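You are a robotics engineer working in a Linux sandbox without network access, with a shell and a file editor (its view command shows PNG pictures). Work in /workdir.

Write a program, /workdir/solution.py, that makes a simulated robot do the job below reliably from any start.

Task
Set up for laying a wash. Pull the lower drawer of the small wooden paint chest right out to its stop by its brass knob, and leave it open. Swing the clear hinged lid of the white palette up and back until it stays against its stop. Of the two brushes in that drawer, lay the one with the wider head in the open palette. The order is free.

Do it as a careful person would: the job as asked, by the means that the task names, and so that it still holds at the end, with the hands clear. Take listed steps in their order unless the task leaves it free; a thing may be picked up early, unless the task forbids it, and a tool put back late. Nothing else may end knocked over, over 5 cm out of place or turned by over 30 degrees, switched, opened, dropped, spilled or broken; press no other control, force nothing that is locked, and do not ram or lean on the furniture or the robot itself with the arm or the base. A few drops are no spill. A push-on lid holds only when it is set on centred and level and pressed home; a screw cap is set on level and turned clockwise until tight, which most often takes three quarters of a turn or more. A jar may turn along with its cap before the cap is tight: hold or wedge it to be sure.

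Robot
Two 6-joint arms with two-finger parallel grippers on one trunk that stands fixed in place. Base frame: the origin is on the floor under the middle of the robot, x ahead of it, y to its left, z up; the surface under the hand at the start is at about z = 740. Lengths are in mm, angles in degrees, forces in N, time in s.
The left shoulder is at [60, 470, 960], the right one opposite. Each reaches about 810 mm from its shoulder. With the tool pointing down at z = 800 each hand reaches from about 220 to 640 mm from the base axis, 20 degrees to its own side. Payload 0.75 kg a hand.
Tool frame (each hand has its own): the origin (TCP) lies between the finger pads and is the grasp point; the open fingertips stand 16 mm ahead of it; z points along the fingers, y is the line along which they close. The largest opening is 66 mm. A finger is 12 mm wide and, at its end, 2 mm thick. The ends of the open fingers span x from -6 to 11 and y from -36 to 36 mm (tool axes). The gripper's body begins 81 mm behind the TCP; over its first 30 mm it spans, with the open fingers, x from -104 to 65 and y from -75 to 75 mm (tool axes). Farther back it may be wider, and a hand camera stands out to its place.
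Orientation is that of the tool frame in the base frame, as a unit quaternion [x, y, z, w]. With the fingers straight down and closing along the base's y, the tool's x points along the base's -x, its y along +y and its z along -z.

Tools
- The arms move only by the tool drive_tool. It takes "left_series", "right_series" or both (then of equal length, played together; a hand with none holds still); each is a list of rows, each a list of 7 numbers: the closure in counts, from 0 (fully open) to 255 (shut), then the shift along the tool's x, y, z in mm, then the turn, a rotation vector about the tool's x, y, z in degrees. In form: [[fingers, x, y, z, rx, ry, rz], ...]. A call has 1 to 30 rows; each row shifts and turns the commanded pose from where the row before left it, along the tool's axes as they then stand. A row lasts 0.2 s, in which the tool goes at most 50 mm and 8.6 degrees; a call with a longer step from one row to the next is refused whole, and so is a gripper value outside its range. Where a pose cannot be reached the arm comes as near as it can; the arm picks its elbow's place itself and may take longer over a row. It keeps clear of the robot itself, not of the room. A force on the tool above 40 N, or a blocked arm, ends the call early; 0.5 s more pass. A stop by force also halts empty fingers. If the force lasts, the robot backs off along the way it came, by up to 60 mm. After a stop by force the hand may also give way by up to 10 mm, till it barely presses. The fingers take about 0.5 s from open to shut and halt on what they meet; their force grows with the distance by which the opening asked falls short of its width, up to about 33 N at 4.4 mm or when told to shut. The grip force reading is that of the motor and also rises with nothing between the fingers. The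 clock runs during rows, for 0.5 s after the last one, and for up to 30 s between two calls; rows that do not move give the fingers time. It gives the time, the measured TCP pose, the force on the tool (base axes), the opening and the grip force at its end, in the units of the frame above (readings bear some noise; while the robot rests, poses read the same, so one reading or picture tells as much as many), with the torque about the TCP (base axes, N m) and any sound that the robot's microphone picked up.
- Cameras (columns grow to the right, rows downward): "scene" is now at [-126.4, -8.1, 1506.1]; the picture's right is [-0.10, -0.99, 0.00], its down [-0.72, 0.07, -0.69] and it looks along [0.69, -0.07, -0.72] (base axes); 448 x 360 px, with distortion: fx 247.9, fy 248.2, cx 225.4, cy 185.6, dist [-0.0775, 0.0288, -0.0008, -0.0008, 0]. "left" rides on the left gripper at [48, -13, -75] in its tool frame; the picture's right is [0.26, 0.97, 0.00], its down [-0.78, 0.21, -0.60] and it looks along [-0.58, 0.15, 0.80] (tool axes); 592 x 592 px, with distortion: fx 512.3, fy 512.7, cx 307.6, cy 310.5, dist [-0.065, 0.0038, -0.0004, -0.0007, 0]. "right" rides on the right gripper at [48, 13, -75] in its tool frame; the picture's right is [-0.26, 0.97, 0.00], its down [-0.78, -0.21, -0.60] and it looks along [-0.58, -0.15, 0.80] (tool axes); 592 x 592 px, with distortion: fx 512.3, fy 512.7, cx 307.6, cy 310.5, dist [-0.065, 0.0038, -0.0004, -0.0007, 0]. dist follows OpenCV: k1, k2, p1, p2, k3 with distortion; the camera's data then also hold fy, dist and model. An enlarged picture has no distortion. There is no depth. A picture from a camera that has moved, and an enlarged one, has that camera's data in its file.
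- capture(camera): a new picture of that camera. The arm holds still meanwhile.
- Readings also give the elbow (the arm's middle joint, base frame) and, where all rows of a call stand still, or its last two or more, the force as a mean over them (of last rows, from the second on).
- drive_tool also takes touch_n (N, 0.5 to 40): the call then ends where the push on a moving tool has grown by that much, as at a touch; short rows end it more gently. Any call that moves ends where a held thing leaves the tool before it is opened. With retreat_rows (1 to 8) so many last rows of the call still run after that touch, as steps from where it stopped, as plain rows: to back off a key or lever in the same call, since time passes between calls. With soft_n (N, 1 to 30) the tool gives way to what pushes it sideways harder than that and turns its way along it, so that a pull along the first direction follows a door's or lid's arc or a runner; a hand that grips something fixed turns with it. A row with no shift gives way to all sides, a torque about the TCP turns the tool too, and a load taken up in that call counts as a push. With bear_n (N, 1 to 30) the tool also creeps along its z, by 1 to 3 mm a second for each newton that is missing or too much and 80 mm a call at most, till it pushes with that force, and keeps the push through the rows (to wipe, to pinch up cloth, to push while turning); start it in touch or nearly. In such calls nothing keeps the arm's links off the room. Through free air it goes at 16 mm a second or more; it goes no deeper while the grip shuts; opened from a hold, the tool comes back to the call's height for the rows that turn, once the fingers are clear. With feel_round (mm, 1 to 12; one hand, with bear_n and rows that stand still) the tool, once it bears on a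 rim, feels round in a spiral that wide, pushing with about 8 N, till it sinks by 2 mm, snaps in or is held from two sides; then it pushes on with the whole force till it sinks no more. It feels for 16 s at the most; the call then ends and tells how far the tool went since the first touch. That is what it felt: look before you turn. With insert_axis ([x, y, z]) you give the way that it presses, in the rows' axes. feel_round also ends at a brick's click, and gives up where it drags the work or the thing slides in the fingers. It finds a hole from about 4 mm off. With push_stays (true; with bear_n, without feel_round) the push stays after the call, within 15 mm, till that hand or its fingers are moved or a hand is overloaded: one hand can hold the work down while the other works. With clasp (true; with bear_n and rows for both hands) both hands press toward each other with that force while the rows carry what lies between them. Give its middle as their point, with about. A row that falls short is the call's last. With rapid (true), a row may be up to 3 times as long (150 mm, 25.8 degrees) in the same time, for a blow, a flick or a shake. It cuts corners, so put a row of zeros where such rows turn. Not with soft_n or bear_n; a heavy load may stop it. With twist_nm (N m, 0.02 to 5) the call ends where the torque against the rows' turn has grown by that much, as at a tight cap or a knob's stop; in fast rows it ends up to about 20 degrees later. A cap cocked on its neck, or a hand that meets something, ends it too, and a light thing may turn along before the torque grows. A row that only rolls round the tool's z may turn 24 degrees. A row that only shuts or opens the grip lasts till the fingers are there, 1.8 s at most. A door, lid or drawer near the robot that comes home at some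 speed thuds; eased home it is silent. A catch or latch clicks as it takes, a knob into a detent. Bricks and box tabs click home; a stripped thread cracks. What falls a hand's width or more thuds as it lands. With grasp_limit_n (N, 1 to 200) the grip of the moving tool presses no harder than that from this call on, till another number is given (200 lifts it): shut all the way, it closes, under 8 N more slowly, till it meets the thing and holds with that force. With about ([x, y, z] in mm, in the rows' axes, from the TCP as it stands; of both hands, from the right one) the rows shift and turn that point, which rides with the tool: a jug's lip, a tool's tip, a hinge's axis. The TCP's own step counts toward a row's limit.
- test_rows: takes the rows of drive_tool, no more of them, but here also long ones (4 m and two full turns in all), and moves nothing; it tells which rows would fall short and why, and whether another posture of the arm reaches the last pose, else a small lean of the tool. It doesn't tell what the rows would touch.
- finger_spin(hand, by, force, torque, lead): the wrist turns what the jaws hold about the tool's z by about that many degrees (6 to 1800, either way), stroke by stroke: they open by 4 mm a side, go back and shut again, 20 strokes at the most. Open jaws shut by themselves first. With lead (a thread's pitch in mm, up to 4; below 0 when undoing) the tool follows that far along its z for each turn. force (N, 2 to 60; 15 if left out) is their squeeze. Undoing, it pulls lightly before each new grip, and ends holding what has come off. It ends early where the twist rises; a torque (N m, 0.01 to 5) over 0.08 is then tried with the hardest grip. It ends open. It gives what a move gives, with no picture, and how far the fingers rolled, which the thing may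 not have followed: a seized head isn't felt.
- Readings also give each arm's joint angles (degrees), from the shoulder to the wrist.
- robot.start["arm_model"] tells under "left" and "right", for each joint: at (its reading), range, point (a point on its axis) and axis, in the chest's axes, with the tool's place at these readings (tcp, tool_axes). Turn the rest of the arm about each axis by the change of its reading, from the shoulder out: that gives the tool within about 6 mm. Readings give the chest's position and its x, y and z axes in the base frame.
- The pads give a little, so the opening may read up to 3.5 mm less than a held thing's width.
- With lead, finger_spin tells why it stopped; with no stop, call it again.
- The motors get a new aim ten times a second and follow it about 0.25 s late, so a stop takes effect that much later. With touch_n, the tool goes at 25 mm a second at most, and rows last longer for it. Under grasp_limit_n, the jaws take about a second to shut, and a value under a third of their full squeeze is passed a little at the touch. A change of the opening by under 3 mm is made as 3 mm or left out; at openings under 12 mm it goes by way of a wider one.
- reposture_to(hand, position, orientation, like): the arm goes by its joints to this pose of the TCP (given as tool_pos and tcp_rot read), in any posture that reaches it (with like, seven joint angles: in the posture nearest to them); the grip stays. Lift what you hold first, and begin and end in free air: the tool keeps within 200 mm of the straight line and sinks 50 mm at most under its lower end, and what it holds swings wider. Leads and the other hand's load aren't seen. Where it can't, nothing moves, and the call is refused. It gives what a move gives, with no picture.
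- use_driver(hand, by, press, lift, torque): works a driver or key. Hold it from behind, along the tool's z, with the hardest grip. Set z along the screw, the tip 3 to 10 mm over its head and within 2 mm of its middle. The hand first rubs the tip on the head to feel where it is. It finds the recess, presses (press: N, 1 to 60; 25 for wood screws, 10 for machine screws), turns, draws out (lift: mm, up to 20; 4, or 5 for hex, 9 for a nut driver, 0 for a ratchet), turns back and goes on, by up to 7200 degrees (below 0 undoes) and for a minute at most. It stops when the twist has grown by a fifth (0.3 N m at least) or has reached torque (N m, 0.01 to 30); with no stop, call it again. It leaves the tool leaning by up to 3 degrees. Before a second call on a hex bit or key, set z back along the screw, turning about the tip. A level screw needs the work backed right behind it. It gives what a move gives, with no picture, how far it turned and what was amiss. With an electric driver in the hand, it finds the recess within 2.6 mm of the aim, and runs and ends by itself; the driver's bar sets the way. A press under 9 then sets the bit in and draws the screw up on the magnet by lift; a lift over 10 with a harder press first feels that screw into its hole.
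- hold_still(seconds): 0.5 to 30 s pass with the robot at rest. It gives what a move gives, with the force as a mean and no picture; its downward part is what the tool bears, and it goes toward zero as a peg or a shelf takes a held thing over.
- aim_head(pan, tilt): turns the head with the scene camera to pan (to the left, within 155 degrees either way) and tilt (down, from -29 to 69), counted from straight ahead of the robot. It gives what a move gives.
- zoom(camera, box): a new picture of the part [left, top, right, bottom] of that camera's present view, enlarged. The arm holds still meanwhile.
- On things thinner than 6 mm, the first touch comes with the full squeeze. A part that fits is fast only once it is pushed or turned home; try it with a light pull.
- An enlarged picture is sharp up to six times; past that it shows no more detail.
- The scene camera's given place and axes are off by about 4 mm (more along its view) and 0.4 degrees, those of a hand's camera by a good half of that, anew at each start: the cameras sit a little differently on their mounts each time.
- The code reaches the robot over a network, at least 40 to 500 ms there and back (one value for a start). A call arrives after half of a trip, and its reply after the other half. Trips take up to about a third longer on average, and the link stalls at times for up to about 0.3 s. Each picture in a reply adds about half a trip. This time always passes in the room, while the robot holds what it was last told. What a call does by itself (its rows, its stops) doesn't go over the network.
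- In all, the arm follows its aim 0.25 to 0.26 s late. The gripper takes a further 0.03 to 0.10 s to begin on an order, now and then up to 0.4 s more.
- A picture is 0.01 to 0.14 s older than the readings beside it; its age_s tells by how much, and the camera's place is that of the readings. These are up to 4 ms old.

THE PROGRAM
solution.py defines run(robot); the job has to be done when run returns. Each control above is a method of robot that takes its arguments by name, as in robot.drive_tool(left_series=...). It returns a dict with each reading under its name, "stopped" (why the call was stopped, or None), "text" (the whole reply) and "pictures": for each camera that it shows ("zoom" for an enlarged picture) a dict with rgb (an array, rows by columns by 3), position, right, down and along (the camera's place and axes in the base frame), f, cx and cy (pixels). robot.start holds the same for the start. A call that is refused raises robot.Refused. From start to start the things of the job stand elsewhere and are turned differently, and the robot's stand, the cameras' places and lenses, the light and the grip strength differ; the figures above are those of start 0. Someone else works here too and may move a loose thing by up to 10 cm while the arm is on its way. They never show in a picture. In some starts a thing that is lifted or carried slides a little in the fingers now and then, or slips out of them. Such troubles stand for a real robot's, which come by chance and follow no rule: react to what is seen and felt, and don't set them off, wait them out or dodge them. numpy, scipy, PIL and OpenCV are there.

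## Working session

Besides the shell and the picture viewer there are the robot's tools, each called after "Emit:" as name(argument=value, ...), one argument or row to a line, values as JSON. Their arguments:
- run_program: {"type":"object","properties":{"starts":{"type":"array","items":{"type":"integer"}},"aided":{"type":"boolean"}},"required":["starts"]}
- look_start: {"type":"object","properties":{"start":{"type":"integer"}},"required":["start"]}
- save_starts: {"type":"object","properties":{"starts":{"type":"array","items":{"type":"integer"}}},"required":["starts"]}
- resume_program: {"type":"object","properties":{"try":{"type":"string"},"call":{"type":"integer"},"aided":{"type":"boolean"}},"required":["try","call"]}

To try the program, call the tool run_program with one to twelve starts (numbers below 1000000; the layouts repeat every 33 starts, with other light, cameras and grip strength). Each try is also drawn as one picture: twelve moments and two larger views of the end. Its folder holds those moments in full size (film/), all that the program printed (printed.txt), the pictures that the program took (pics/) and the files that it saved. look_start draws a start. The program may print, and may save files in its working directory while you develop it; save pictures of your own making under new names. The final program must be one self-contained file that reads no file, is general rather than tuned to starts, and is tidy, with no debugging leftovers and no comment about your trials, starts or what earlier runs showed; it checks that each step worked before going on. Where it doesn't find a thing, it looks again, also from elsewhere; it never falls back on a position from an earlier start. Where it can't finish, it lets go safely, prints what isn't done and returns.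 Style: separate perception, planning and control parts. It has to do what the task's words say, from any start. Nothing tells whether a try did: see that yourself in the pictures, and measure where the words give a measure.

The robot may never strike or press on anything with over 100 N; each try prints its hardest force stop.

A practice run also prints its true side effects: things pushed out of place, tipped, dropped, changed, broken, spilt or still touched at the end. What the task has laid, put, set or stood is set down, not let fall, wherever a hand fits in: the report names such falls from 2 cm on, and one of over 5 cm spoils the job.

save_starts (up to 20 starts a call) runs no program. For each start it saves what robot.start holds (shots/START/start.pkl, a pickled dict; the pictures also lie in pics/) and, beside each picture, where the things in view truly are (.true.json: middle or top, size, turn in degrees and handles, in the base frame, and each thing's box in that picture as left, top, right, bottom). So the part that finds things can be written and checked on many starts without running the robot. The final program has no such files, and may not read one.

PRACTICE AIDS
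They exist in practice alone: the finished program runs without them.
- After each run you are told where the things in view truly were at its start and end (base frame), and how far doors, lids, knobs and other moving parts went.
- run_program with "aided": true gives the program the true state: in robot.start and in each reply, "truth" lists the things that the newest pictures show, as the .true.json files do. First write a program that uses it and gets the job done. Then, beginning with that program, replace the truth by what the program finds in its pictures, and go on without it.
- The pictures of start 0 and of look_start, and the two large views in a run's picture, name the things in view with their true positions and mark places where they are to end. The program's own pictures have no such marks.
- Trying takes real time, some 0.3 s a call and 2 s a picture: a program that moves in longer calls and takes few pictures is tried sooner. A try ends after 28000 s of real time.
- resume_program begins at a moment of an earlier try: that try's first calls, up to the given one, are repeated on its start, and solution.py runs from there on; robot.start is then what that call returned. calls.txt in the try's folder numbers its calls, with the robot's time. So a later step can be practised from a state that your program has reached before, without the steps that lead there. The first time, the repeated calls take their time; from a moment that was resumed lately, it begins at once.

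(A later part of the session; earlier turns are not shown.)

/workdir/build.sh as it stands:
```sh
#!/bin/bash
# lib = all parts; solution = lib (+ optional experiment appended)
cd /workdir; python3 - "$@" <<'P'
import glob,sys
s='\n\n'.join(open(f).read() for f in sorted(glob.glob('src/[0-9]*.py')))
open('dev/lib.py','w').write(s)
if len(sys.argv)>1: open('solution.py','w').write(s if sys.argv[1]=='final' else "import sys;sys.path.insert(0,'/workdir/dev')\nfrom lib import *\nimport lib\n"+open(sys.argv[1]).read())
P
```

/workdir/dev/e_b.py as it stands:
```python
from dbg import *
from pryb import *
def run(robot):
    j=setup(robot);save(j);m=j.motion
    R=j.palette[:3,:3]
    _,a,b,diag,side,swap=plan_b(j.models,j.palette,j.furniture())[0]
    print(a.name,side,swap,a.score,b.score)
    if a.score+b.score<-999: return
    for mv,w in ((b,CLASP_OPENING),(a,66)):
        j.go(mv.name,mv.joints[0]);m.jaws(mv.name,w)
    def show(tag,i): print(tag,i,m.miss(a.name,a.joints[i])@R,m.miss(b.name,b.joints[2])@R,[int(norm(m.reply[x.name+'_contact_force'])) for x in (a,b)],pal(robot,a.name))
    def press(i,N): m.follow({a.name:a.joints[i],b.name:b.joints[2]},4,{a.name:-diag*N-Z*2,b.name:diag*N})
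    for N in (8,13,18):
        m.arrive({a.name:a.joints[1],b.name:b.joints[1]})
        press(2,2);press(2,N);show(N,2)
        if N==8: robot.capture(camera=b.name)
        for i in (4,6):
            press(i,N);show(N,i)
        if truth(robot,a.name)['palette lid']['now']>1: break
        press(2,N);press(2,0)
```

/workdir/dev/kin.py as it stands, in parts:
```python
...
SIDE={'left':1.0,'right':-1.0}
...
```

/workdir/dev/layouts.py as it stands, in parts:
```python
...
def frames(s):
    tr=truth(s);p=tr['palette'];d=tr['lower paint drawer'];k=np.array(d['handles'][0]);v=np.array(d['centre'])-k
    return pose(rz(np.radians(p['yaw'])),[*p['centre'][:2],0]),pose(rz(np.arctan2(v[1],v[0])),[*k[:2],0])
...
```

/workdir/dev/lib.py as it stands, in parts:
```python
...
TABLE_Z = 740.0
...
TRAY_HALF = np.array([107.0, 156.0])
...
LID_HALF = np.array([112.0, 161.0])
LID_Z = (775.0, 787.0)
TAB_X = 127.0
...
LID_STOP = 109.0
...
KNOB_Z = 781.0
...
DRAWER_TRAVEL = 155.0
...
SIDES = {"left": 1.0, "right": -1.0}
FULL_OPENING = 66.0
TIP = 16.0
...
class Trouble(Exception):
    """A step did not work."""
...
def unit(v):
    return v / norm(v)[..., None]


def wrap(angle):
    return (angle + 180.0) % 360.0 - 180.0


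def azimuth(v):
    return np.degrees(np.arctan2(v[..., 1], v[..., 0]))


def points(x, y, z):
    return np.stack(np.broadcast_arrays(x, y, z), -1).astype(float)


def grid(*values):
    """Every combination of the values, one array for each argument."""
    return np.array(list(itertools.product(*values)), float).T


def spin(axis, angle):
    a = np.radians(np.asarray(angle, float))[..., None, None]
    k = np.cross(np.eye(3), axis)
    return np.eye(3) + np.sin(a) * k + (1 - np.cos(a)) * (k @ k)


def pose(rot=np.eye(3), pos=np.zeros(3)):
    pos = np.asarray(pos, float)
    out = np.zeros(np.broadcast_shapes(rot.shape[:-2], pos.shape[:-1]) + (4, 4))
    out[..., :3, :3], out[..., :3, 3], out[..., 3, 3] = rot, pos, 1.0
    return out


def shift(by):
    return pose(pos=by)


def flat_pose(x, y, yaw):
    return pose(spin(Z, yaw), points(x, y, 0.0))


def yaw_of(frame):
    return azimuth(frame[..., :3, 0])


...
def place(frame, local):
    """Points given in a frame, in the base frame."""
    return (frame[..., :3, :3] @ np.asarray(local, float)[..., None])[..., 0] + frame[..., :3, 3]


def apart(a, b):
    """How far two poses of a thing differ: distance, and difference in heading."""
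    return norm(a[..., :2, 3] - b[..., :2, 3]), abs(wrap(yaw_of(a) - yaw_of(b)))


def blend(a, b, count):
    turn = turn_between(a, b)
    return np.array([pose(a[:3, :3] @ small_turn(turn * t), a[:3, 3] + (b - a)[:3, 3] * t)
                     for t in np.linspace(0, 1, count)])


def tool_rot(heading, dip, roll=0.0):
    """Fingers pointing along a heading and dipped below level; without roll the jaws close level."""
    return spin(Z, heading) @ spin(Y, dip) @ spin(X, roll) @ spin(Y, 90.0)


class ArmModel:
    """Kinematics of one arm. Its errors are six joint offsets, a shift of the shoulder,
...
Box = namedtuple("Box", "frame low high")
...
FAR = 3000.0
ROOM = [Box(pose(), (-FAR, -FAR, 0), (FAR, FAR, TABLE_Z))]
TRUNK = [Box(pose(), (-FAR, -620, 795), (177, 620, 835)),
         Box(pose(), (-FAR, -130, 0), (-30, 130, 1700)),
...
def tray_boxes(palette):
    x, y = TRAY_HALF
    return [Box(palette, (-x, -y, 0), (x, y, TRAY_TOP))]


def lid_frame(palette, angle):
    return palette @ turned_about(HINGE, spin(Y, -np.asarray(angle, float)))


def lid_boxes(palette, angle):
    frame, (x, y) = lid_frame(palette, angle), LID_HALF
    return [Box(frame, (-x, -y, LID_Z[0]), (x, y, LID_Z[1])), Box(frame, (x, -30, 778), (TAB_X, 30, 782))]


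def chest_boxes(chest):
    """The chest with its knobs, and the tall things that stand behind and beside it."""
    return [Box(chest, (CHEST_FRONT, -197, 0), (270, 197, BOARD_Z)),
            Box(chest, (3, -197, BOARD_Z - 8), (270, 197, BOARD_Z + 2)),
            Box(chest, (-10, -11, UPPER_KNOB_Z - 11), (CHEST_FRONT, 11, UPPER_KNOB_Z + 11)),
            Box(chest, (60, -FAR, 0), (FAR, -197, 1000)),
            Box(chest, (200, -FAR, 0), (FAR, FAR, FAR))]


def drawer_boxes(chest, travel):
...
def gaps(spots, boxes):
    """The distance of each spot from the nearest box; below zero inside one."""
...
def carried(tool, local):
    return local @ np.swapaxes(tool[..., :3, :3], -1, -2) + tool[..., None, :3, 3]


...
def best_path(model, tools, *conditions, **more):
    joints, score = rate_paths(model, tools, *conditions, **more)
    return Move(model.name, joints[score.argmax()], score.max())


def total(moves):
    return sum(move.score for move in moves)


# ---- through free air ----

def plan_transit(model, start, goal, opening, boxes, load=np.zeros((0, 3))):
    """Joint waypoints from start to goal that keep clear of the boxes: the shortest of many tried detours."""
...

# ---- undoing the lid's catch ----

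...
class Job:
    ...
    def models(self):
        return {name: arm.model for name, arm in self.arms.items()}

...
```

Emit:
run_program(
  starts=[16,22,25,14,1,30],
  aided=true,
)

```text
start 16: the program ran to its end; ended at 289 s after 84 calls; force stops 0; side effects: palette is still touched; palette lid is still touched; lower drawer was not taken as far as it goes; picture: runs/036_start16/film.png
truly, at the start (base frame, mm): lower paint drawer middle [784.0, -241.0, 769.0], slid to 0.0 (shut 0.0, open 155.0); palette lid middle [403.0, 29.0, 784.0], turned to -0.0 degrees (shut 0.0, open 109.0); palette middle [404.0, 32.0, 756.0], turned -110.0 degrees
truly, at the end (base frame, mm): lower paint drawer middle [784.0, -241.0, 769.0], slid to 0.0 (shut 0.0, open 155.0); palette lid middle [400.0, 30.0, 790.0], turned to 2.7 degrees (shut 0.0, open 109.0); palette middle [401.0, 31.0, 757.0], turned -109.0 degrees; upper paint drawer middle [784.0, -241.0, 835.0], slid to 0.0 (shut 0.0, open 155.0); test board middle [805.0, -237.0, 890.0], turned -175.0 degrees; paint chest middle [817.0, -238.0, 814.0], turned -175.0 degrees
truly, parts that move: lower paint drawer slides from 0 (shut) to 155 (open) mm: 0 at the start, 0 to 0 on the way, 0 at the end; palette lid turns from 0 (shut) to 109 (open) degrees: -0 at the start, -0 to 2.7 on the way, 2.7 at the end; upper paint drawer slides from 0 (shut) to 155 (open) mm: 0 at the start, 0 to 0 on the way, 0 at the end
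cal [np.float64(0.87), np.float64(0.91)]
right 1 0 -15.116672633116425 22.877278167844597
8 2 [-0.7 -4.1 -2.2] [3.7 3.1 1.4] [17, 20] [400, 33, 756] y-110.0 t0 lid -0.0
8 4 [-1.4 -2.9 -3.3] [5.4 3.4 1.7] [14, 10] [400, 32, 757] y-109.0 t0 lid 0.2
8 6 [-1.3 -1.3 -3.3] [5.1 3.6 2.2] [17, 15] [401, 31, 757] y-109.0 t0 lid 2.7

start 22: the program crashed; ended at 280 s after 81 calls; force stops 0; side effects: lower drawer was not taken as far as it goes; picture: runs/036_start22/film.png
truly, at the start (base frame, mm): lower paint drawer middle [784.0, -191.0, 769.0], slid to 0.0 (shut 0.0, open 155.0); palette lid middle [394.0, 16.0, 784.0], turned to -0.0 degrees (shut 0.0, open 109.0); palette middle [396.0, 18.0, 756.0], turned -141.0 degrees
truly, at the end (base frame, mm): lower paint drawer middle [784.0, -191.0, 769.0], slid to 0.0 (shut 0.0, open 155.0); palette lid middle [393.0, 18.0, 784.0], turned to -0.0 degrees (shut 0.0, open 109.0); palette middle [396.0, 20.0, 756.0], turned -140.0 degrees; upper paint drawer middle [784.0, -191.0, 835.0], slid to 0.0 (shut 0.0, open 155.0); test board middle [805.0, -187.0, 890.0], turned -175.0 degrees; paint chest middle [817.0, -188.0, 814.0], turned -175.0 degrees
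truly, parts that move: lower paint drawer slides from 0 (shut) to 155 (open) mm: 0 at the start, 0 to 0 on the way, 0 at the end; palette lid turns from 0 (shut) to 109 (open) degrees: -0 at the start, -0 to 0.1 on the way, -0 at the end; upper paint drawer slides from 0 (shut) to 155 (open) mm: 0 at the start, 0 to 0 on the way, 0 at the end; bucket handle turns from -36 (shut) to 100 (open) degrees: -36 at the start, -36 to -36 on the way, -36 at the end
cal [np.float64(0.84), np.float64(0.94)]
right 1 0 -13.555446628523237 22.650268081773245
8 2 [ 0.8 -1.6 -3.2] [1.8 4.2 3. ] [12, 12] [395, 18, 756] y-141.0 t0 lid -0.0
8 4 [ 1.  -1.7 -2.6] [2.1 4.5 2.7] [13, 10] [395, 19, 759] y-141.0 t1 lid 0.1
8 6 [ 1.1 -1.8 -3.2] [1.9 4.2 2.1] [16, 10] [395, 19, 760] y-141.0 t2 lid 0.1
Traceback (most recent call last):
  File "solution.py", line 17, in run
    m.arrive({a.name:a.joints[1],b.name:b.joints[1]})
    ~~~~~~~~^^^^^^^^^^^^^^^^^^^^^^^^^^^^^^^^^^^^^^^^^
  File "/workdir/dev/lib.py", line 727, in arrive
    self.follow(paths, pace)
    ~~~~~~~~~~~^^^^^^^^^^^^^
  File "/workdir/dev/lib.py", line 718, in follow
    self._send(steps)
    ~~~~~~~~~~^^^^^^^
  File "/workdir/dev/lib.py", line 698, in _send
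    raise Trouble(reply["stopped"])
lib.Trouble: stopped in row 3 (left hand): the held thing left the tool; the commanded pose is now the measured one

start 25: the program ran to its end; ended at 282 s after 84 calls; force stops 0; side effects: palette is still touched; palette lid is still touched; lower drawer was not taken as far as it goes; picture: runs/036_start25/film.png
truly, at the start (base frame, mm): lower paint drawer middle [784.0, -191.0, 769.0], slid to 0.0 (shut 0.0, open 155.0); palette lid middle [432.0, 18.0, 784.0], turned to -0.0 degrees (shut 0.0, open 109.0); palette middle [429.0, 17.0, 756.0], turned 27.0 degrees
truly, at the end (base frame, mm): lower paint drawer middle [784.0, -191.0, 769.0], slid to 0.0 (shut 0.0, open 155.0); palette lid middle [429.0, 17.0, 791.0], turned to 2.5 degrees (shut 0.0, open 109.0); palette middle [428.0, 16.0, 758.0], turned 28.0 degrees; upper paint drawer middle [784.0, -191.0, 835.0], slid to 0.0 (shut 0.0, open 155.0); sponge middle [780.0, 420.0, 756.0]; test board middle [805.0, -187.0, 890.0], turned -175.0 degrees; paint chest middle [817.0, -188.0, 814.0], turned -175.0 degrees
truly, parts that move: lower paint drawer slides from 0 (shut) to 155 (open) mm: 0 at the start, 0 to 0 on the way, 0 at the end; palette lid turns from 0 (shut) to 109 (open) degrees: -0 at the start, -0 to 2.5 on the way, 2.5 at the end; upper paint drawer slides from 0 (shut) to 155 (open) mm: 0 at the start, 0 to 0 on the way, 0 at the end
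cal [np.float64(0.95), np.float64(0.91)]
left 1 0 -14.862919181680391 23.490346604236713
8 2 [-3.5  1.6 -5.4] [1.4 3.  2.5] [19, 20] [428, 16, 756] y27.0 t0 lid -0.0
8 4 [-3.9  1.9 -5.9] [2.6 3.2 2.6] [22, 13] [428, 17, 757] y28.0 t0 lid 0.1
8 6 [-4.6  2.6 -4.7] [3.4 3.  2.7] [20, 11] [428, 16, 758] y28.0 t1 lid 2.5

start 14: the program ran to its end; ended at 356 s after 116 calls; force stops 0; side effects: palette is still touched; palette lid is still touched; lower drawer was not taken as far as it goes; picture: runs/036_start14/film.png
truly, at the start (base frame, mm): lower paint drawer middle [734.0, -291.0, 769.0], slid to 0.0 (shut 0.0, open 155.0); palette lid middle [417.0, 100.0, 784.0], turned to -0.0 degrees (shut 0.0, open 109.0); palette middle [414.0, 99.0, 756.0], turned 28.0 degrees
truly, at the end (base frame, mm): lower paint drawer middle [734.0, -291.0, 769.0], slid to 0.0 (shut 0.0, open 155.0); palette lid middle [412.0, 99.0, 791.0], turned to 2.6 degrees (shut 0.0, open 109.0); palette middle [411.0, 98.0, 758.0], turned 30.0 degrees; sponge middle [730.0, 320.0, 756.0]; pencil middle [640.0, 590.0, 744.0], turned -172.0 degrees; upper paint drawer middle [734.0, -291.0, 835.0], slid to 0.0 (shut 0.0, open 155.0); test board middle [755.0, -287.0, 890.0], turned -175.0 degrees; paint chest middle [767.0, -288.0, 814.0], turned -175.0 degrees
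truly, parts that move: lower paint drawer slides from 0 (shut) to 155 (open) mm: 0 at the start, 0 to 0 on the way, 0 at the end; palette lid turns from 0 (shut) to 109 (open) degrees: -0 at the start, -0 to 2.6 on the way, 2.6 at the end; upper paint drawer slides from 0 (shut) to 155 (open) mm: 0 at the start, 0 to 0 on the way, 0 at the end; dryer switch slides from 0 (shut) to 12 (open) mm: 0 at the start, 0 to 0 on the way, 0 at the end
cal [np.float64(0.86), np.float64(0.78)]
left 1 0 -14.849506095387055 23.998700663236974
8 2 [-3.1  1.1 -2.7] [3.6 2.1 1.8] [15, 19] [413, 99, 756] y28.0 t0 lid -0.0
8 4 [-5.4  2.7 -4.9] [4.4 2.3 1.8] [14, 14] [412, 99, 758] y29.0 t1 lid 0.1
8 6 [-6.5  3.7 -5.6] [5.5 2.5 1.9] [10, 11] [411, 99, 761] y29.0 t2 lid 0.1
13 2 [-3.2  4.5 -3.4] [ 2.8 -1.9  0.1] [20, 22] [405, 93, 757] y31.0 t0 lid -0.0
13 4 [-7.6  3.3 -4.5] [ 4.5 -1.2  0.3] [19, 19] [407, 94, 757] y31.0 t0 lid -0.0
13 6 [-5.4  3.7 -4.6] [ 5.1 -1.   0.2] [13, 18] [408, 94, 757] y30.0 t0 lid -0.0
18 2 [-6.5  3.2 -4. ] [5.5 1.  4.3] [24, 26] [412, 98, 757] y30.0 t0 lid -0.0
18 4 [-8.8  4.6 -6.2] [7.  1.3 4.9] [21, 22] [411, 99, 757] y30.0 t0 lid 0.1
18 6 [-9.4  4.8 -5.3] [8.4 1.2 5. ] [20, 20] [411, 98, 758] y30.0 t0 lid 2.6

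start 1: the program ran to its end; ended at 346 s after 108 calls; force stops 0; side effects: palette is still touched; palette lid is still touched; lower drawer was not taken as far as it goes; picture: runs/036_start1/film.png
truly, at the start (base frame, mm): lower paint drawer middle [735.0, -290.0, 769.0], slid to 0.0 (shut 0.0, open 155.0); palette lid middle [421.0, 101.0, 784.0], turned to -0.0 degrees (shut 0.0, open 109.0); palette middle [419.0, 103.0, 756.0], turned -55.0 degrees
truly, at the end (base frame, mm): lower paint drawer middle [735.0, -290.0, 769.0], slid to 0.0 (shut 0.0, open 155.0); palette lid middle [418.0, 105.0, 792.0], turned to 4.0 degrees (shut 0.0, open 109.0); palette middle [418.0, 105.0, 756.0], turned -56.0 degrees; sponge middle [730.0, 320.0, 756.0]; pencil middle [640.0, 590.0, 744.0], turned -172.0 degrees; upper paint drawer middle [735.0, -290.0, 835.0], slid to 0.0 (shut 0.0, open 155.0); paint rag middle [907.0, 133.0, 742.0], its own corners [[1002.0, 255.0, 741.0], [786.0, 223.0, 741.0], [816.0, 11.0, 741.0], [1025.0, 37.0, 741.0]], 99% lying open
truly, parts that move: lower paint drawer slides from 0 (shut) to 155 (open) mm: 0 at the start, 0 to 0 on the way, 0 at the end; palette lid turns from 0 (shut) to 109 (open) degrees: -0 at the start, -0 to 4 on the way, 4 at the end; upper paint drawer slides from 0 (shut) to 155 (open) mm: 0 at the start, 0 to 0 on the way, 0 at the end
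cal [np.float64(0.83), np.float64(0.94)]
right -1 0 -14.163652744153135 22.85745598302056
8 2 [-1.1 -0.1 -3.2] [-1.9 -1.4 -3.7] [14, 9] [419, 103, 756] y-55.0 t0 lid -0.0
8 4 [-1.7 -1.9 -4.7] [-1.2 -2.8 -4. ] [13, 7] [418, 102, 757] y-56.0 t0 lid 0.1
8 6 [-1.4 -1.5 -4.6] [-1.4 -3.2 -4.5] [6, 7] [417, 104, 759] y-55.0 t2 lid 0.1
13 2 [0.3 1.3 2.4] [2.1 1.3 0.1] [26, 14] [420, 105, 756] y-55.0 t0 lid -0.0
13 4 [-4.  -2.3  0.9] [3.4 0.1 0.6] [12, 14] [417, 105, 756] y-56.0 t0 lid 1.2
13 6 [-5.5 -2.4  1.1] [3.6 0.9 0.6] [11, 12] [418, 105, 756] y-56.0 t0 lid 4.0

start 30: the program crashed; ended at 347 s after 108 calls; force stops 0; side effects: lower drawer was not taken as far as it goes; picture: runs/036_start30/film.png
truly, at the start (base frame, mm): lower paint drawer middle [785.0, -240.0, 769.0], slid to 0.0 (shut 0.0, open 155.0); palette lid middle [411.0, 72.0, 784.0], turned to -0.0 degrees (shut 0.0, open 109.0); palette middle [408.0, 72.0, 756.0], turned 3.0 degrees
truly, at the end (base frame, mm): lower paint drawer middle [785.0, -240.0, 769.0], slid to 0.0 (shut 0.0, open 155.0); palette lid middle [411.0, 70.0, 784.0], turned to -0.0 degrees (shut 0.0, open 109.0); palette middle [408.0, 70.0, 756.0], turned 5.0 degrees; sponge middle [780.0, 370.0, 756.0]
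truly, parts that move: lower paint drawer slides from 0 (shut) to 155 (open) mm: 0 at the start, 0 to 0 on the way, 0 at the end; palette lid turns from 0 (shut) to 109 (open) degrees: -0 at the start, -0 to 0.1 on the way, -0 at the end; upper paint drawer slides from 0 (shut) to 155 (open) mm: 0 at the start, 0 to 0 on the way, 0 at the end; easel frame turns from 0 (shut) to 7 (open) degrees: 0 at the start, 0 to 0 on the way, 0 at the end
cal [np.float64(0.85), np.float64(0.89)]
left 1 1 -15.008886333941403 23.915504060224198
8 2 [-4.3 -2.4 -3. ] [5.  3.  2.6] [8, 20] [406, 71, 756] y4.0 t0 lid -0.0
8 4 [-4.  -2.2 -3.5] [6.8 3.1 2.6] [19, 15] [407, 71, 757] y4.0 t0 lid 0.0
8 6 [-2.5 -1.7 -4.7] [7.1 3.6 2.5] [20, 11] [408, 71, 758] y4.0 t1 lid 0.1
13 2 [-4.8 -2.8 -2.8] [5.5 2.5 3.7] [26, 24] [406, 70, 757] y4.0 t0 lid -0.0
13 4 [-3.9 -3.  -2.8] [7.4 3.1 3.6] [16, 18] [408, 71, 758] y4.0 t0 lid 0.1
13 6 [-1.2 -3.  -2.2] [8.2 4.5 4. ] [13, 15] [409, 71, 761] y4.0 t1 lid 0.1
Traceback (most recent call last):
  File "solution.py", line 23, in run
    press(2,N);press(2,0)
               ~~~~~^^^^^
  File "solution.py", line 15, in press
    def press(i,N): m.follow({a.name:a.joints[i],b.name:b.joints[2]},4,{a.name:-diag*N-Z*2,b.name:diag*N})
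                    ~~~~~~~~^^^^^^^^^^^^^^^^^^^^^^^^^^^^^^^^^^^^^^^^^^^^^^^^^^^^^^^^^^^^^^^^^^^^^^^^^^^^^^
  File "/workdir/dev/lib.py", line 718, in follow
    self._send(steps)
    ~~~~~~~~~~^^^^^^^
  File "/workdir/dev/lib.py", line 698, in _send
    raise Trouble(reply["stopped"])
lib.Trouble: stopped in row 9 (right hand): the held thing left the tool; the commanded pose is now the measured one
```

```bash
cd /workdir
python3 - <<'E'
s=open('/workdir/src/2_planning.py').read()
s=s[:s.index("# ---- undoing the lid's catch ----")]
s=s.replace('''    """The chest with its knobs, and the tall things that stand behind and beside it."""''','''    """The chest with its upper knob, and the things that lie and stand behind and beside it."""''')
s=s.replace('''            Box(chest, (200, -FAR, 0)''','''            Box(chest, (85, 197, 0), (FAR, FAR, 800)),
            Box(chest, (200, -FAR, 0)''')
s+='''def through(*stretches):
    """Candidate tool paths (k x n x 4 x 4) from single poses and from stretches of poses."""
    return np.concatenate([s if s.ndim == 4 else s[:, None] for s in stretches], 1)


# ---- the palette between both hands ----

FORK_OPENING = 50.0


def hands_along(models, palette, side):
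    """The arms for a front corner of the palette and for the rear corner across from it."""
    diagonal = palette[:3, :3] @ points(TRAY_HALF[0], side * TRAY_HALF[1], 0)
    return sorted(models.values(), key=lambda model: -model.shoulder @ diagonal)


def plan_fork(model, corner, way, boxes):
    """A steep hand takes a corner of the lid between its open fingers and stays with it along the palette's way.
    The path runs: above, off, on at each pose of the way, off, above."""
    out = unit(points(*corner, 0))
    dip, roll, lean = grid((70, 80, 92), (0, 180), (0, -18, 18))
    spot = points(*(corner * LID_HALF), LID_Z[1] - 3) - out * (FORK_OPENING / 2 + 3)
    on = (pose(spin(out, lean) @ tool_rot(azimuth(-out), dip, roll), spot)
          @ shift(points(16 * np.cos(np.radians(roll)), 0, 25 - TIP)))
    off, above = shift(20 * out) @ on, shift(26 * out + 70 * Z) @ on
    tools = through(way[0] @ above, way[0] @ off, way @ on[:, None], way[-1] @ off, way[-1] @ above)
    cost = (dip - 70) * (0.4 if corner[0] > 0 else 0.1) + abs(lean) * 0.2
    return best_path(model, tools, FULL_OPENING, boxes, ROOM, cost)


def plan_shove(models, start, goal, boxes):
    """Both hands slide the palette, held by two opposite corners."""
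    way = blend(start, goal, 4)
    return max(([plan_fork(model, sign * np.array([1, side]), way, boxes)
                 for sign, model in zip((1, -1), hands_along(models, way[1], side))] for side in (1, -1)), key=total)


def plan_pry(models, palette, boxes):
    """The lid's catch is stronger than the tray is heavy, and only the pads grip the tray. So one open hand takes
    a front corner, holds the side wall down with one pad and rolls until its other finger has raised the lid's edge.
    The other hand backs the opposite corner. The paths run: above, off, on (through the roll), off, above."""
    toe, dips, rolls = 21.0, np.array([36.0, 39, 42]), np.linspace(9, 31, 4)
    work = [*ROOM, *palette_boxes(palette, 0)]
    options = []
    for side in (1, -1):
        front, rear = hands_along(models, palette, side)
        rot = spin(X, -side * rolls) @ tool_rot(180 + side * toe, dips[:, None])
        pad, lifter = points(0, -side * FULL_OPENING / 2, TIP), points(-6, side * FULL_OPENING / 2, TIP)
        spot = points(TRAY_HALF[0] - 1 - (rot[:, :1] @ (lifter - pad))[..., 0], side * TRAY_HALF[1], TABLE_Z + 12)
        on = pose(rot, spot) @ shift(-pad)
        off, above = shift([15, 15 * side, 2]), shift([28, 28 * side, 70])
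        tools = through(above @ on[:, 0], off @ on[:, 0], on, off @ on[:, -1], above @ on[:, -1])
        options.append([best_path(front, palette @ tools, FULL_OPENING, boxes, work, (dips - 48) * 2),
                        plan_fork(rear, -np.array([1, side]), palette[None], boxes)])
    return max(options, key=total)


# ---- the lid and the drawer ----

SWING_ANGLES = np.linspace(20, LID_STOP, 7)


def plan_swing(models, palette, boxes):
    """Open jaws straddle the lid's edge: one finger lifts it, the other eases it onto its stop. The path runs:
    above, off, under the edge, lifted, then the swing angles, and out."""
    edges = [(TAB_X, 0, 0, 0), *((LID_HALF[0], y, 0, 6) for y in (-110, 110)),
             *((60, side * LID_HALF[1], 90 * side, 6) for side in (1, -1))]
    edge, skew, roll, tilt, slew = grid(range(len(edges)), (0, -25, 25), (90, -90), (-25, 0), (0, -35, 35))
    x, y, facing, cost = np.array(edges)[edge.astype(int)].T
    overhang = np.where(edge == 0, TAB_X, LID_HALF[0]) - TRAY_HALF[0]
    rim = flat_pose(x, y, facing)

    rot = spin(Y, -17) @ tool_rot(180 + skew, 0, roll)
    lower = shift(points(0, np.sign(rot[:, 2, 1]) * FULL_OPENING / 2, -TIP))
    lead = 6 * np.sin(np.radians(abs(skew)))
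    entry = [rim @ pose(rot, points(out + lead, 0, z)) @ lower
             for out, z in ((35, 835), (14, 764), (3 - 0.8 * overhang, 768), (-1 - 0.8 * overhang, 786))]

    share = np.linspace(0, 1, len(SWING_ANGLES))
    rot = (spin(Y, -10 - np.outer(tilt - 10, share))
           @ tool_rot(180 + skew[:, None] + np.outer(slew - skew, share), 0, roll[:, None]))
    straddle = pose(rot, np.mean(LID_Z) * Z) @ shift((32 - TIP) * Z)
    arc = lid_frame(pose(), SWING_ANGLES) @ rim[:, None] @ straddle
    tools = palette @ through(*entry, arc, arc[:, -1] @ shift(-60 * Z))
    work = [*ROOM, *palette_boxes(palette, np.r_[0, 0, 0, 0, SWING_ANGLES, LID_STOP])]
    cost = cost - 8 + abs(skew) * 0.1 + abs(slew - skew) * 0.05
    return max((best_path(model, tools, FULL_OPENING, boxes, work, cost) for model in models.values()),
               key=lambda move: move.score)


KNOB_OPENING = 44.0
PULLS = np.array([0, 25, 70, 115, DRAWER_TRAVEL + 6, DRAWER_TRAVEL + 18])


def plan_pull(models, chest, travel, boxes):
    """The path runs: off the knob, on it through the pulls that are still to be made, and up."""
    heading, dip = grid((0, -10, 10), (28, 36, 44, 52))
    travels = np.maximum(PULLS, travel)
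    on = pose(tool_rot(heading, dip)[:, None], points(-travels - 1, 0, KNOB_Z))
    tools = chest @ through(on[:, 0] @ shift(-60 * Z), on, shift([-15, 0, 50]) @ on[:, -1])
    work = [*ROOM, *chest_boxes(chest), *drawer_boxes(chest, np.r_[travel, travels, DRAWER_TRAVEL])]
    cost = abs(heading) * 0.4 + (dip - 28) * 0.25
    return max((best_path(model, tools, KNOB_OPENING, boxes, work, cost) for model in models.values()),
               key=lambda move: move.score)


# ---- where the palette should lie ----

def outline(half, z, count=9):
    ticks = np.linspace(-1, 1, count)
    return np.vstack([points(a * half[0], b * half[1], z) for s in (1, -1) for a, b in ((s, ticks), (ticks, s))])


def places_around(frame, distances, turns):
    distance, bearing, turn = grid(distances, np.arange(0, 360, 30), turns)
    keep = (distance > 0) | (bearing == 0)
    return (shift(spin(Z, bearing)[..., 0] * distance[:, None]) @ frame @ flat_pose(0, 0, turn))[keep]


def supported(places, home, chest):
    """Whether places lie well within the table's front edge, or no nearer to it than the palette was."""
    def depth(frames):
        return place(np.linalg.inv(chest @ TABLE_EDGE), frames[..., :3, 3])[..., 0]
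    return depth(places) >= min(depth(home), 130) - 1


def best_place(models, palette, places, bonus, merit, boxes):
    """The place that is best for the next steps, counting the effort and the risk of getting there."""
    distance, turn = apart(places, palette)
    bonus = bonus - distance * 0.04 - turn * 0.06 - 6 * (distance + turn > 1)
    best, most = None, -np.inf
    for i in np.argsort(-bonus):
        if bonus[i] <= most + 4:
            break
        worth = bonus[i]
        for moves in merit(places[i]):
            worth += shortfall(moves)
            if worth <= most:
                break
        if worth > most and distance[i] + turn[i] > 1:
            worth += shortfall(plan_shove(models, palette, places[i], boxes))
        if worth > most:
            best, most = places[i], worth
    return best


def plan_open_place(models, palette, home, chest, boxes):
    """Where the palette is to end: near its own place, with room for its lid and for the open drawer."""
    def merit(spot):
        yield [plan_pull(models, chest, 0, [*TRUNK, *palette_boxes(spot, LID_STOP)])]
        yield [plan_swing(models, spot, boxes)]

    around = [*TRUNK, *chest_boxes(chest), *drawer_boxes(chest, DRAWER_TRAVEL + 6)]
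    shape = np.vstack([*carried(lid_frame(pose(), [0, 3, 10, 20, 60, 100, LID_STOP]),
                                np.vstack([outline(LID_HALF, LID_Z[1]), points(TAB_X, [-30, 30], 780)]))])
    for distances in ((0, 15, 30, 42), (60, 85, 110, 140, 170)):
        places = places_around(home, distances, np.arange(-24, 25, 8))
        distance, turn = apart(palette, home)
        if distance < distances[-1] + 5 and turn < 27:
            places = np.concatenate([[palette], places])
        room = gaps(carried(places, shape), around).min(-1)
        bonus = np.where((room > 4) & supported(places, home, chest),
                         np.minimum(room, 18) - np.maximum(apart(places, home)[0] - 32, 0) * 0.3, -np.inf)
        spot = best_place(models, palette, places, bonus, merit, boxes)
        if spot is not None:
            return spot
    raise Trouble("there is no place where the palette can stand open")


def plan_pry_place(models, palette, end, chest, boxes):
    """Where the catch is to be undone; if it can be, where the palette is or where it is to end."""
    def merit(spot):
        yield plan_pry(models, spot, boxes)
        if sum(apart(spot, end)) > 1:
            yield plan_shove(models, spot, end, boxes)

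    places = np.concatenate([[end], places_around(palette, (0, 35, 70, 110), np.arange(-48, 49, 12))])
    way = np.array([blend(palette, spot, 4)[1:] for spot in places])
    room = gaps(carried(way, outline(LID_HALF, LID_Z[0])), boxes).min((1, 2))
    bonus = np.where((room > 15) & supported(places, palette, chest), -4.0 * (sum(apart(places, end)) > 1), -np.inf)
    spot = best_place(models, palette, places, bonus, merit, boxes)
    if spot is None:
        raise Trouble("the hands cannot get at the palette's corners")
    return spot
'''
s=s.replace('''def total(moves):
    return sum(move.score for move in moves)
''','''def total(moves):
    return sum(move.score for move in moves)


def shortfall(moves):
    return sum(min(move.score - 18, 0) for move in moves)
''')
s=s.replace('''def chest_boxes(chest):''','''def palette_boxes(palette, angle):
    return [*tray_boxes(palette), *lid_boxes(palette, angle)]


def chest_boxes(chest):''')
open('/workdir/src/2_planning.py','w').write(s)
g=open('/workdir/src/2_planning.py').read()
g=g.replace('''TRUNK = [''','''TABLE_EDGE = flat_pose(0, 0, -4.6) @ shift(-416 * X)
TRUNK = [''',1)
open('/workdir/src/2_planning.py','w').write(g)
E
./build.sh; cat > dev/t_plan.py <<'E'
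from lib import *
from layouts import frames
import sys,time
ms={n:ArmModel(n) for n in SIDES}
sc=lambda mv:' '.join('%s%.0f'%(m.name[0],m.score) for m in mv)
rel=lambda a,b:'(%4.0f %4.0f %3.0f)'%(*(a-b)[:2,3],wrap(yaw_of(a)-yaw_of(b)))
def one(s):
    p,c=frames(s);B=[*TRUNK,*chest_boxes(c),*drawer_boxes(c,0)];t=time.time()
    o='%2d %4.0f %4.0f %4.0f '%(s,*p[:2,3],yaw_of(p))
    try:
        e=plan_open_place(ms,p,p,c,B);o+='end'+rel(e,p)
        y=plan_pry_place(ms,p,e,c,B);o+=' pry'+rel(y,p)
        e=plan_open_place(ms,y,p,c,B);o+=' end'+rel(e,p)
        o+=' | pry '+sc(plan_pry(ms,y,B))+' swing '+sc([plan_swing(ms,e,B)])+' pull '+sc([plan_pull(ms,c,0,[*TRUNK,*palette_boxes(e,109)])])
        for a,b in ((p,y),(y,e)):
            if sum(apart(a,b))>1:o+=' shove '+sc(plan_shove(ms,a,b,B))
    except Trouble as x: o+=' '+str(x)
    return o+' %.0fs'%(time.time()-t)
if __name__=='__main__':
    from multiprocessing import Pool
    for r in Pool(2).imap(one,[int(a) for a in sys.argv[1:]] or range(33)): print(r,flush=True)
E
cd dev && OMP_NUM_THREADS=1 timeout 560 python3 t_plan.py
```

```text
 0  447  -77  175 end(   0   60 -16) pry(   0   60 -16) end(   0   60 -16) | pry l23 r23 swing r11 pull r10 shove l21 r23 1s
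 1  419  103  -55 end(  13   -8  16) pry(   0    0   0) end(  13   -8  16) | pry r22 l23 swing r14 pull r19 shove r23 l22 5s
 2  389  111 -172 end(   0    0   0) pry(   0    0  12) end(   8   13  -8) | pry r23 l23 swing r13 pull r18 shove r22 l23 shove r20 l23 5s
 3  392  180 -113 end(   0   85 -24) pry(   0    0 -12) end(   0   85 -24) | pry r21 l22 swing l6 pull r19 shove r15 l22 shove r17 l22 19s
 4  339   19 -178 end(   0    0   0) the hands cannot get at the palette's corners 18s
 5  396  215  -65 end(  26  -15  24) pry(   0    0   0) end(  26  -15  24) | pry r22 l23 swing r10 pull r19 shove r24 l23 8s
 6  291  366  107  there is no place where the palette can stand open 0s
 7  405  181   90 end(   0    0   0) pry(   0  -35  24) end(  26   15   0) | pry l21 r25 swing l16 pull r18 shove l20 r3 shove l20 r19 13s
 8  465  -11 -174 end(   0  170   8) pry(   0    0   0) end(   0  170   8) | pry r23 l20 swing l12 pull r19 shove r21 l19 1s
 9  405   29  107 end(   0  170  -8) pry(   0    0   0) end(   0  170  -8) | pry l21 r24 swing l12 pull r19 shove l23 r18 9s
10  450   -7  -70 end(  15   26  24) pry(   0    0   0) end(  15   26  24) | pry r22 l19 swing r14 pull r14 shove r20 l18 3s
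11  508  201  -87 end(  30    0  24) pry(  30    0  24) end(  30    0  24) | pry r21 l20 swing l9 pull r14 shove r20 l14 11s
12  397  143 -161 end(   0    0  -8) pry(   0    0   0) end(   0    0  -8) | pry r23 l23 swing l12 pull r19 shove r24 l23 14s
13  387  103   32 end(   0   42 -24) pry(   0    0   0) end(   0   42 -24) | pry l21 r24 swing r11 pull r19 shove l23 r23 1s
14  414   99   28 end(  26   15  16) pry(   0    0   0) end(  26   15  16) | pry l21 r24 swing l14 pull r19 shove l23 r23 6s
15  416  220 -128 end(  26   15 -16) pry(   0    0   0) end(  26   15 -16) | pry r21 l23 swing l10 pull r18 shove r17 l23 16s
16  404   32 -110 end(  55   95 -24) pry(   0    0   0) end(  55   95 -24) | pry r21 l23 swing l3 pull r18 shove r22 l21 7s
17  380   44  -93  there is no place where the palette can stand open 10s
18  471   76 -173 end(   0    0   0) pry(   0    0   0) end(   0    0   0) | pry r23 l21 swing l12 pull r19 0s
19  458   18   28 end( -26   15   8) pry(   0    0   0) end( -26   15   8) | pry l21 r23 swing l13 pull r19 shove l23 r23 1s
20  448  180   -2 end(   0    0   0) pry(   0    0  36) end(   0    0   8) | pry l21 r24 swing l11 pull r14 shove l21 r24 shove l23 r24 7s
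21  371  -26   12 end(  15  -26   0) pry(   0    0  12) end(  15  -26   0) | pry l21 r23 swing l12 pull r13 shove l23 r22 shove l23 r22 1s
22  396   18 -141 end(   0  110 -24) pry(   0    0   0) end(   0  110 -24) | pry r22 l22 swing l11 pull r18 shove r22 l22 1s
23  414   -7  -11 end(   8   13   0) pry(   0    0 -12) end(   8   13   0) | pry r21 l23 swing r12 pull r19 shove r23 l23 shove r22 l23 1s
24  407  151 -106  there is no place where the palette can stand open 9s
25  429   17   27 end( -36   21 -24) pry(   0    0   0) end( -36   21 -24) | pry l21 r23 swing l11 pull r18 shove l23 r23 1s
26  391  -35  -90  there is no place where the palette can stand open 2s
27  403  207 -142 end(   0    0 -24) pry(   0    0   0) end(   0    0 -24) | pry r18 l23 swing l12 pull r19 shove r24 l23 11s
28  410  170  174 end(   0    0   0) pry(   0    0  24) end(   0    0  24) | pry r23 l23 swing l12 pull r18 shove r20 l23 1s
29  475  156  -65 end(   0    0  16) pry(   0    0   0) end(   0    0  16) | pry r22 l23 swing r13 pull r18 shove r24 l23 5s
30  408   72    3 end(   0    0 -16) pry(   0    0  12) end(   0    0  12) | pry l19 r24 swing l12 pull r18 shove l23 r24 4s
31  555  159  -62 end(   0    0  16) pry(   0    0   0) end(   0    0  16) | pry r21 l20 swing r14 pull r14 shove r20 l19 9s
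32  444  138   83 end(   0   42   0) pry(   0    0  36) end( -21   36   8) | pry l21 r24 swing l11 pull r18 shove l10 r20 shove l19 r19 12s
```

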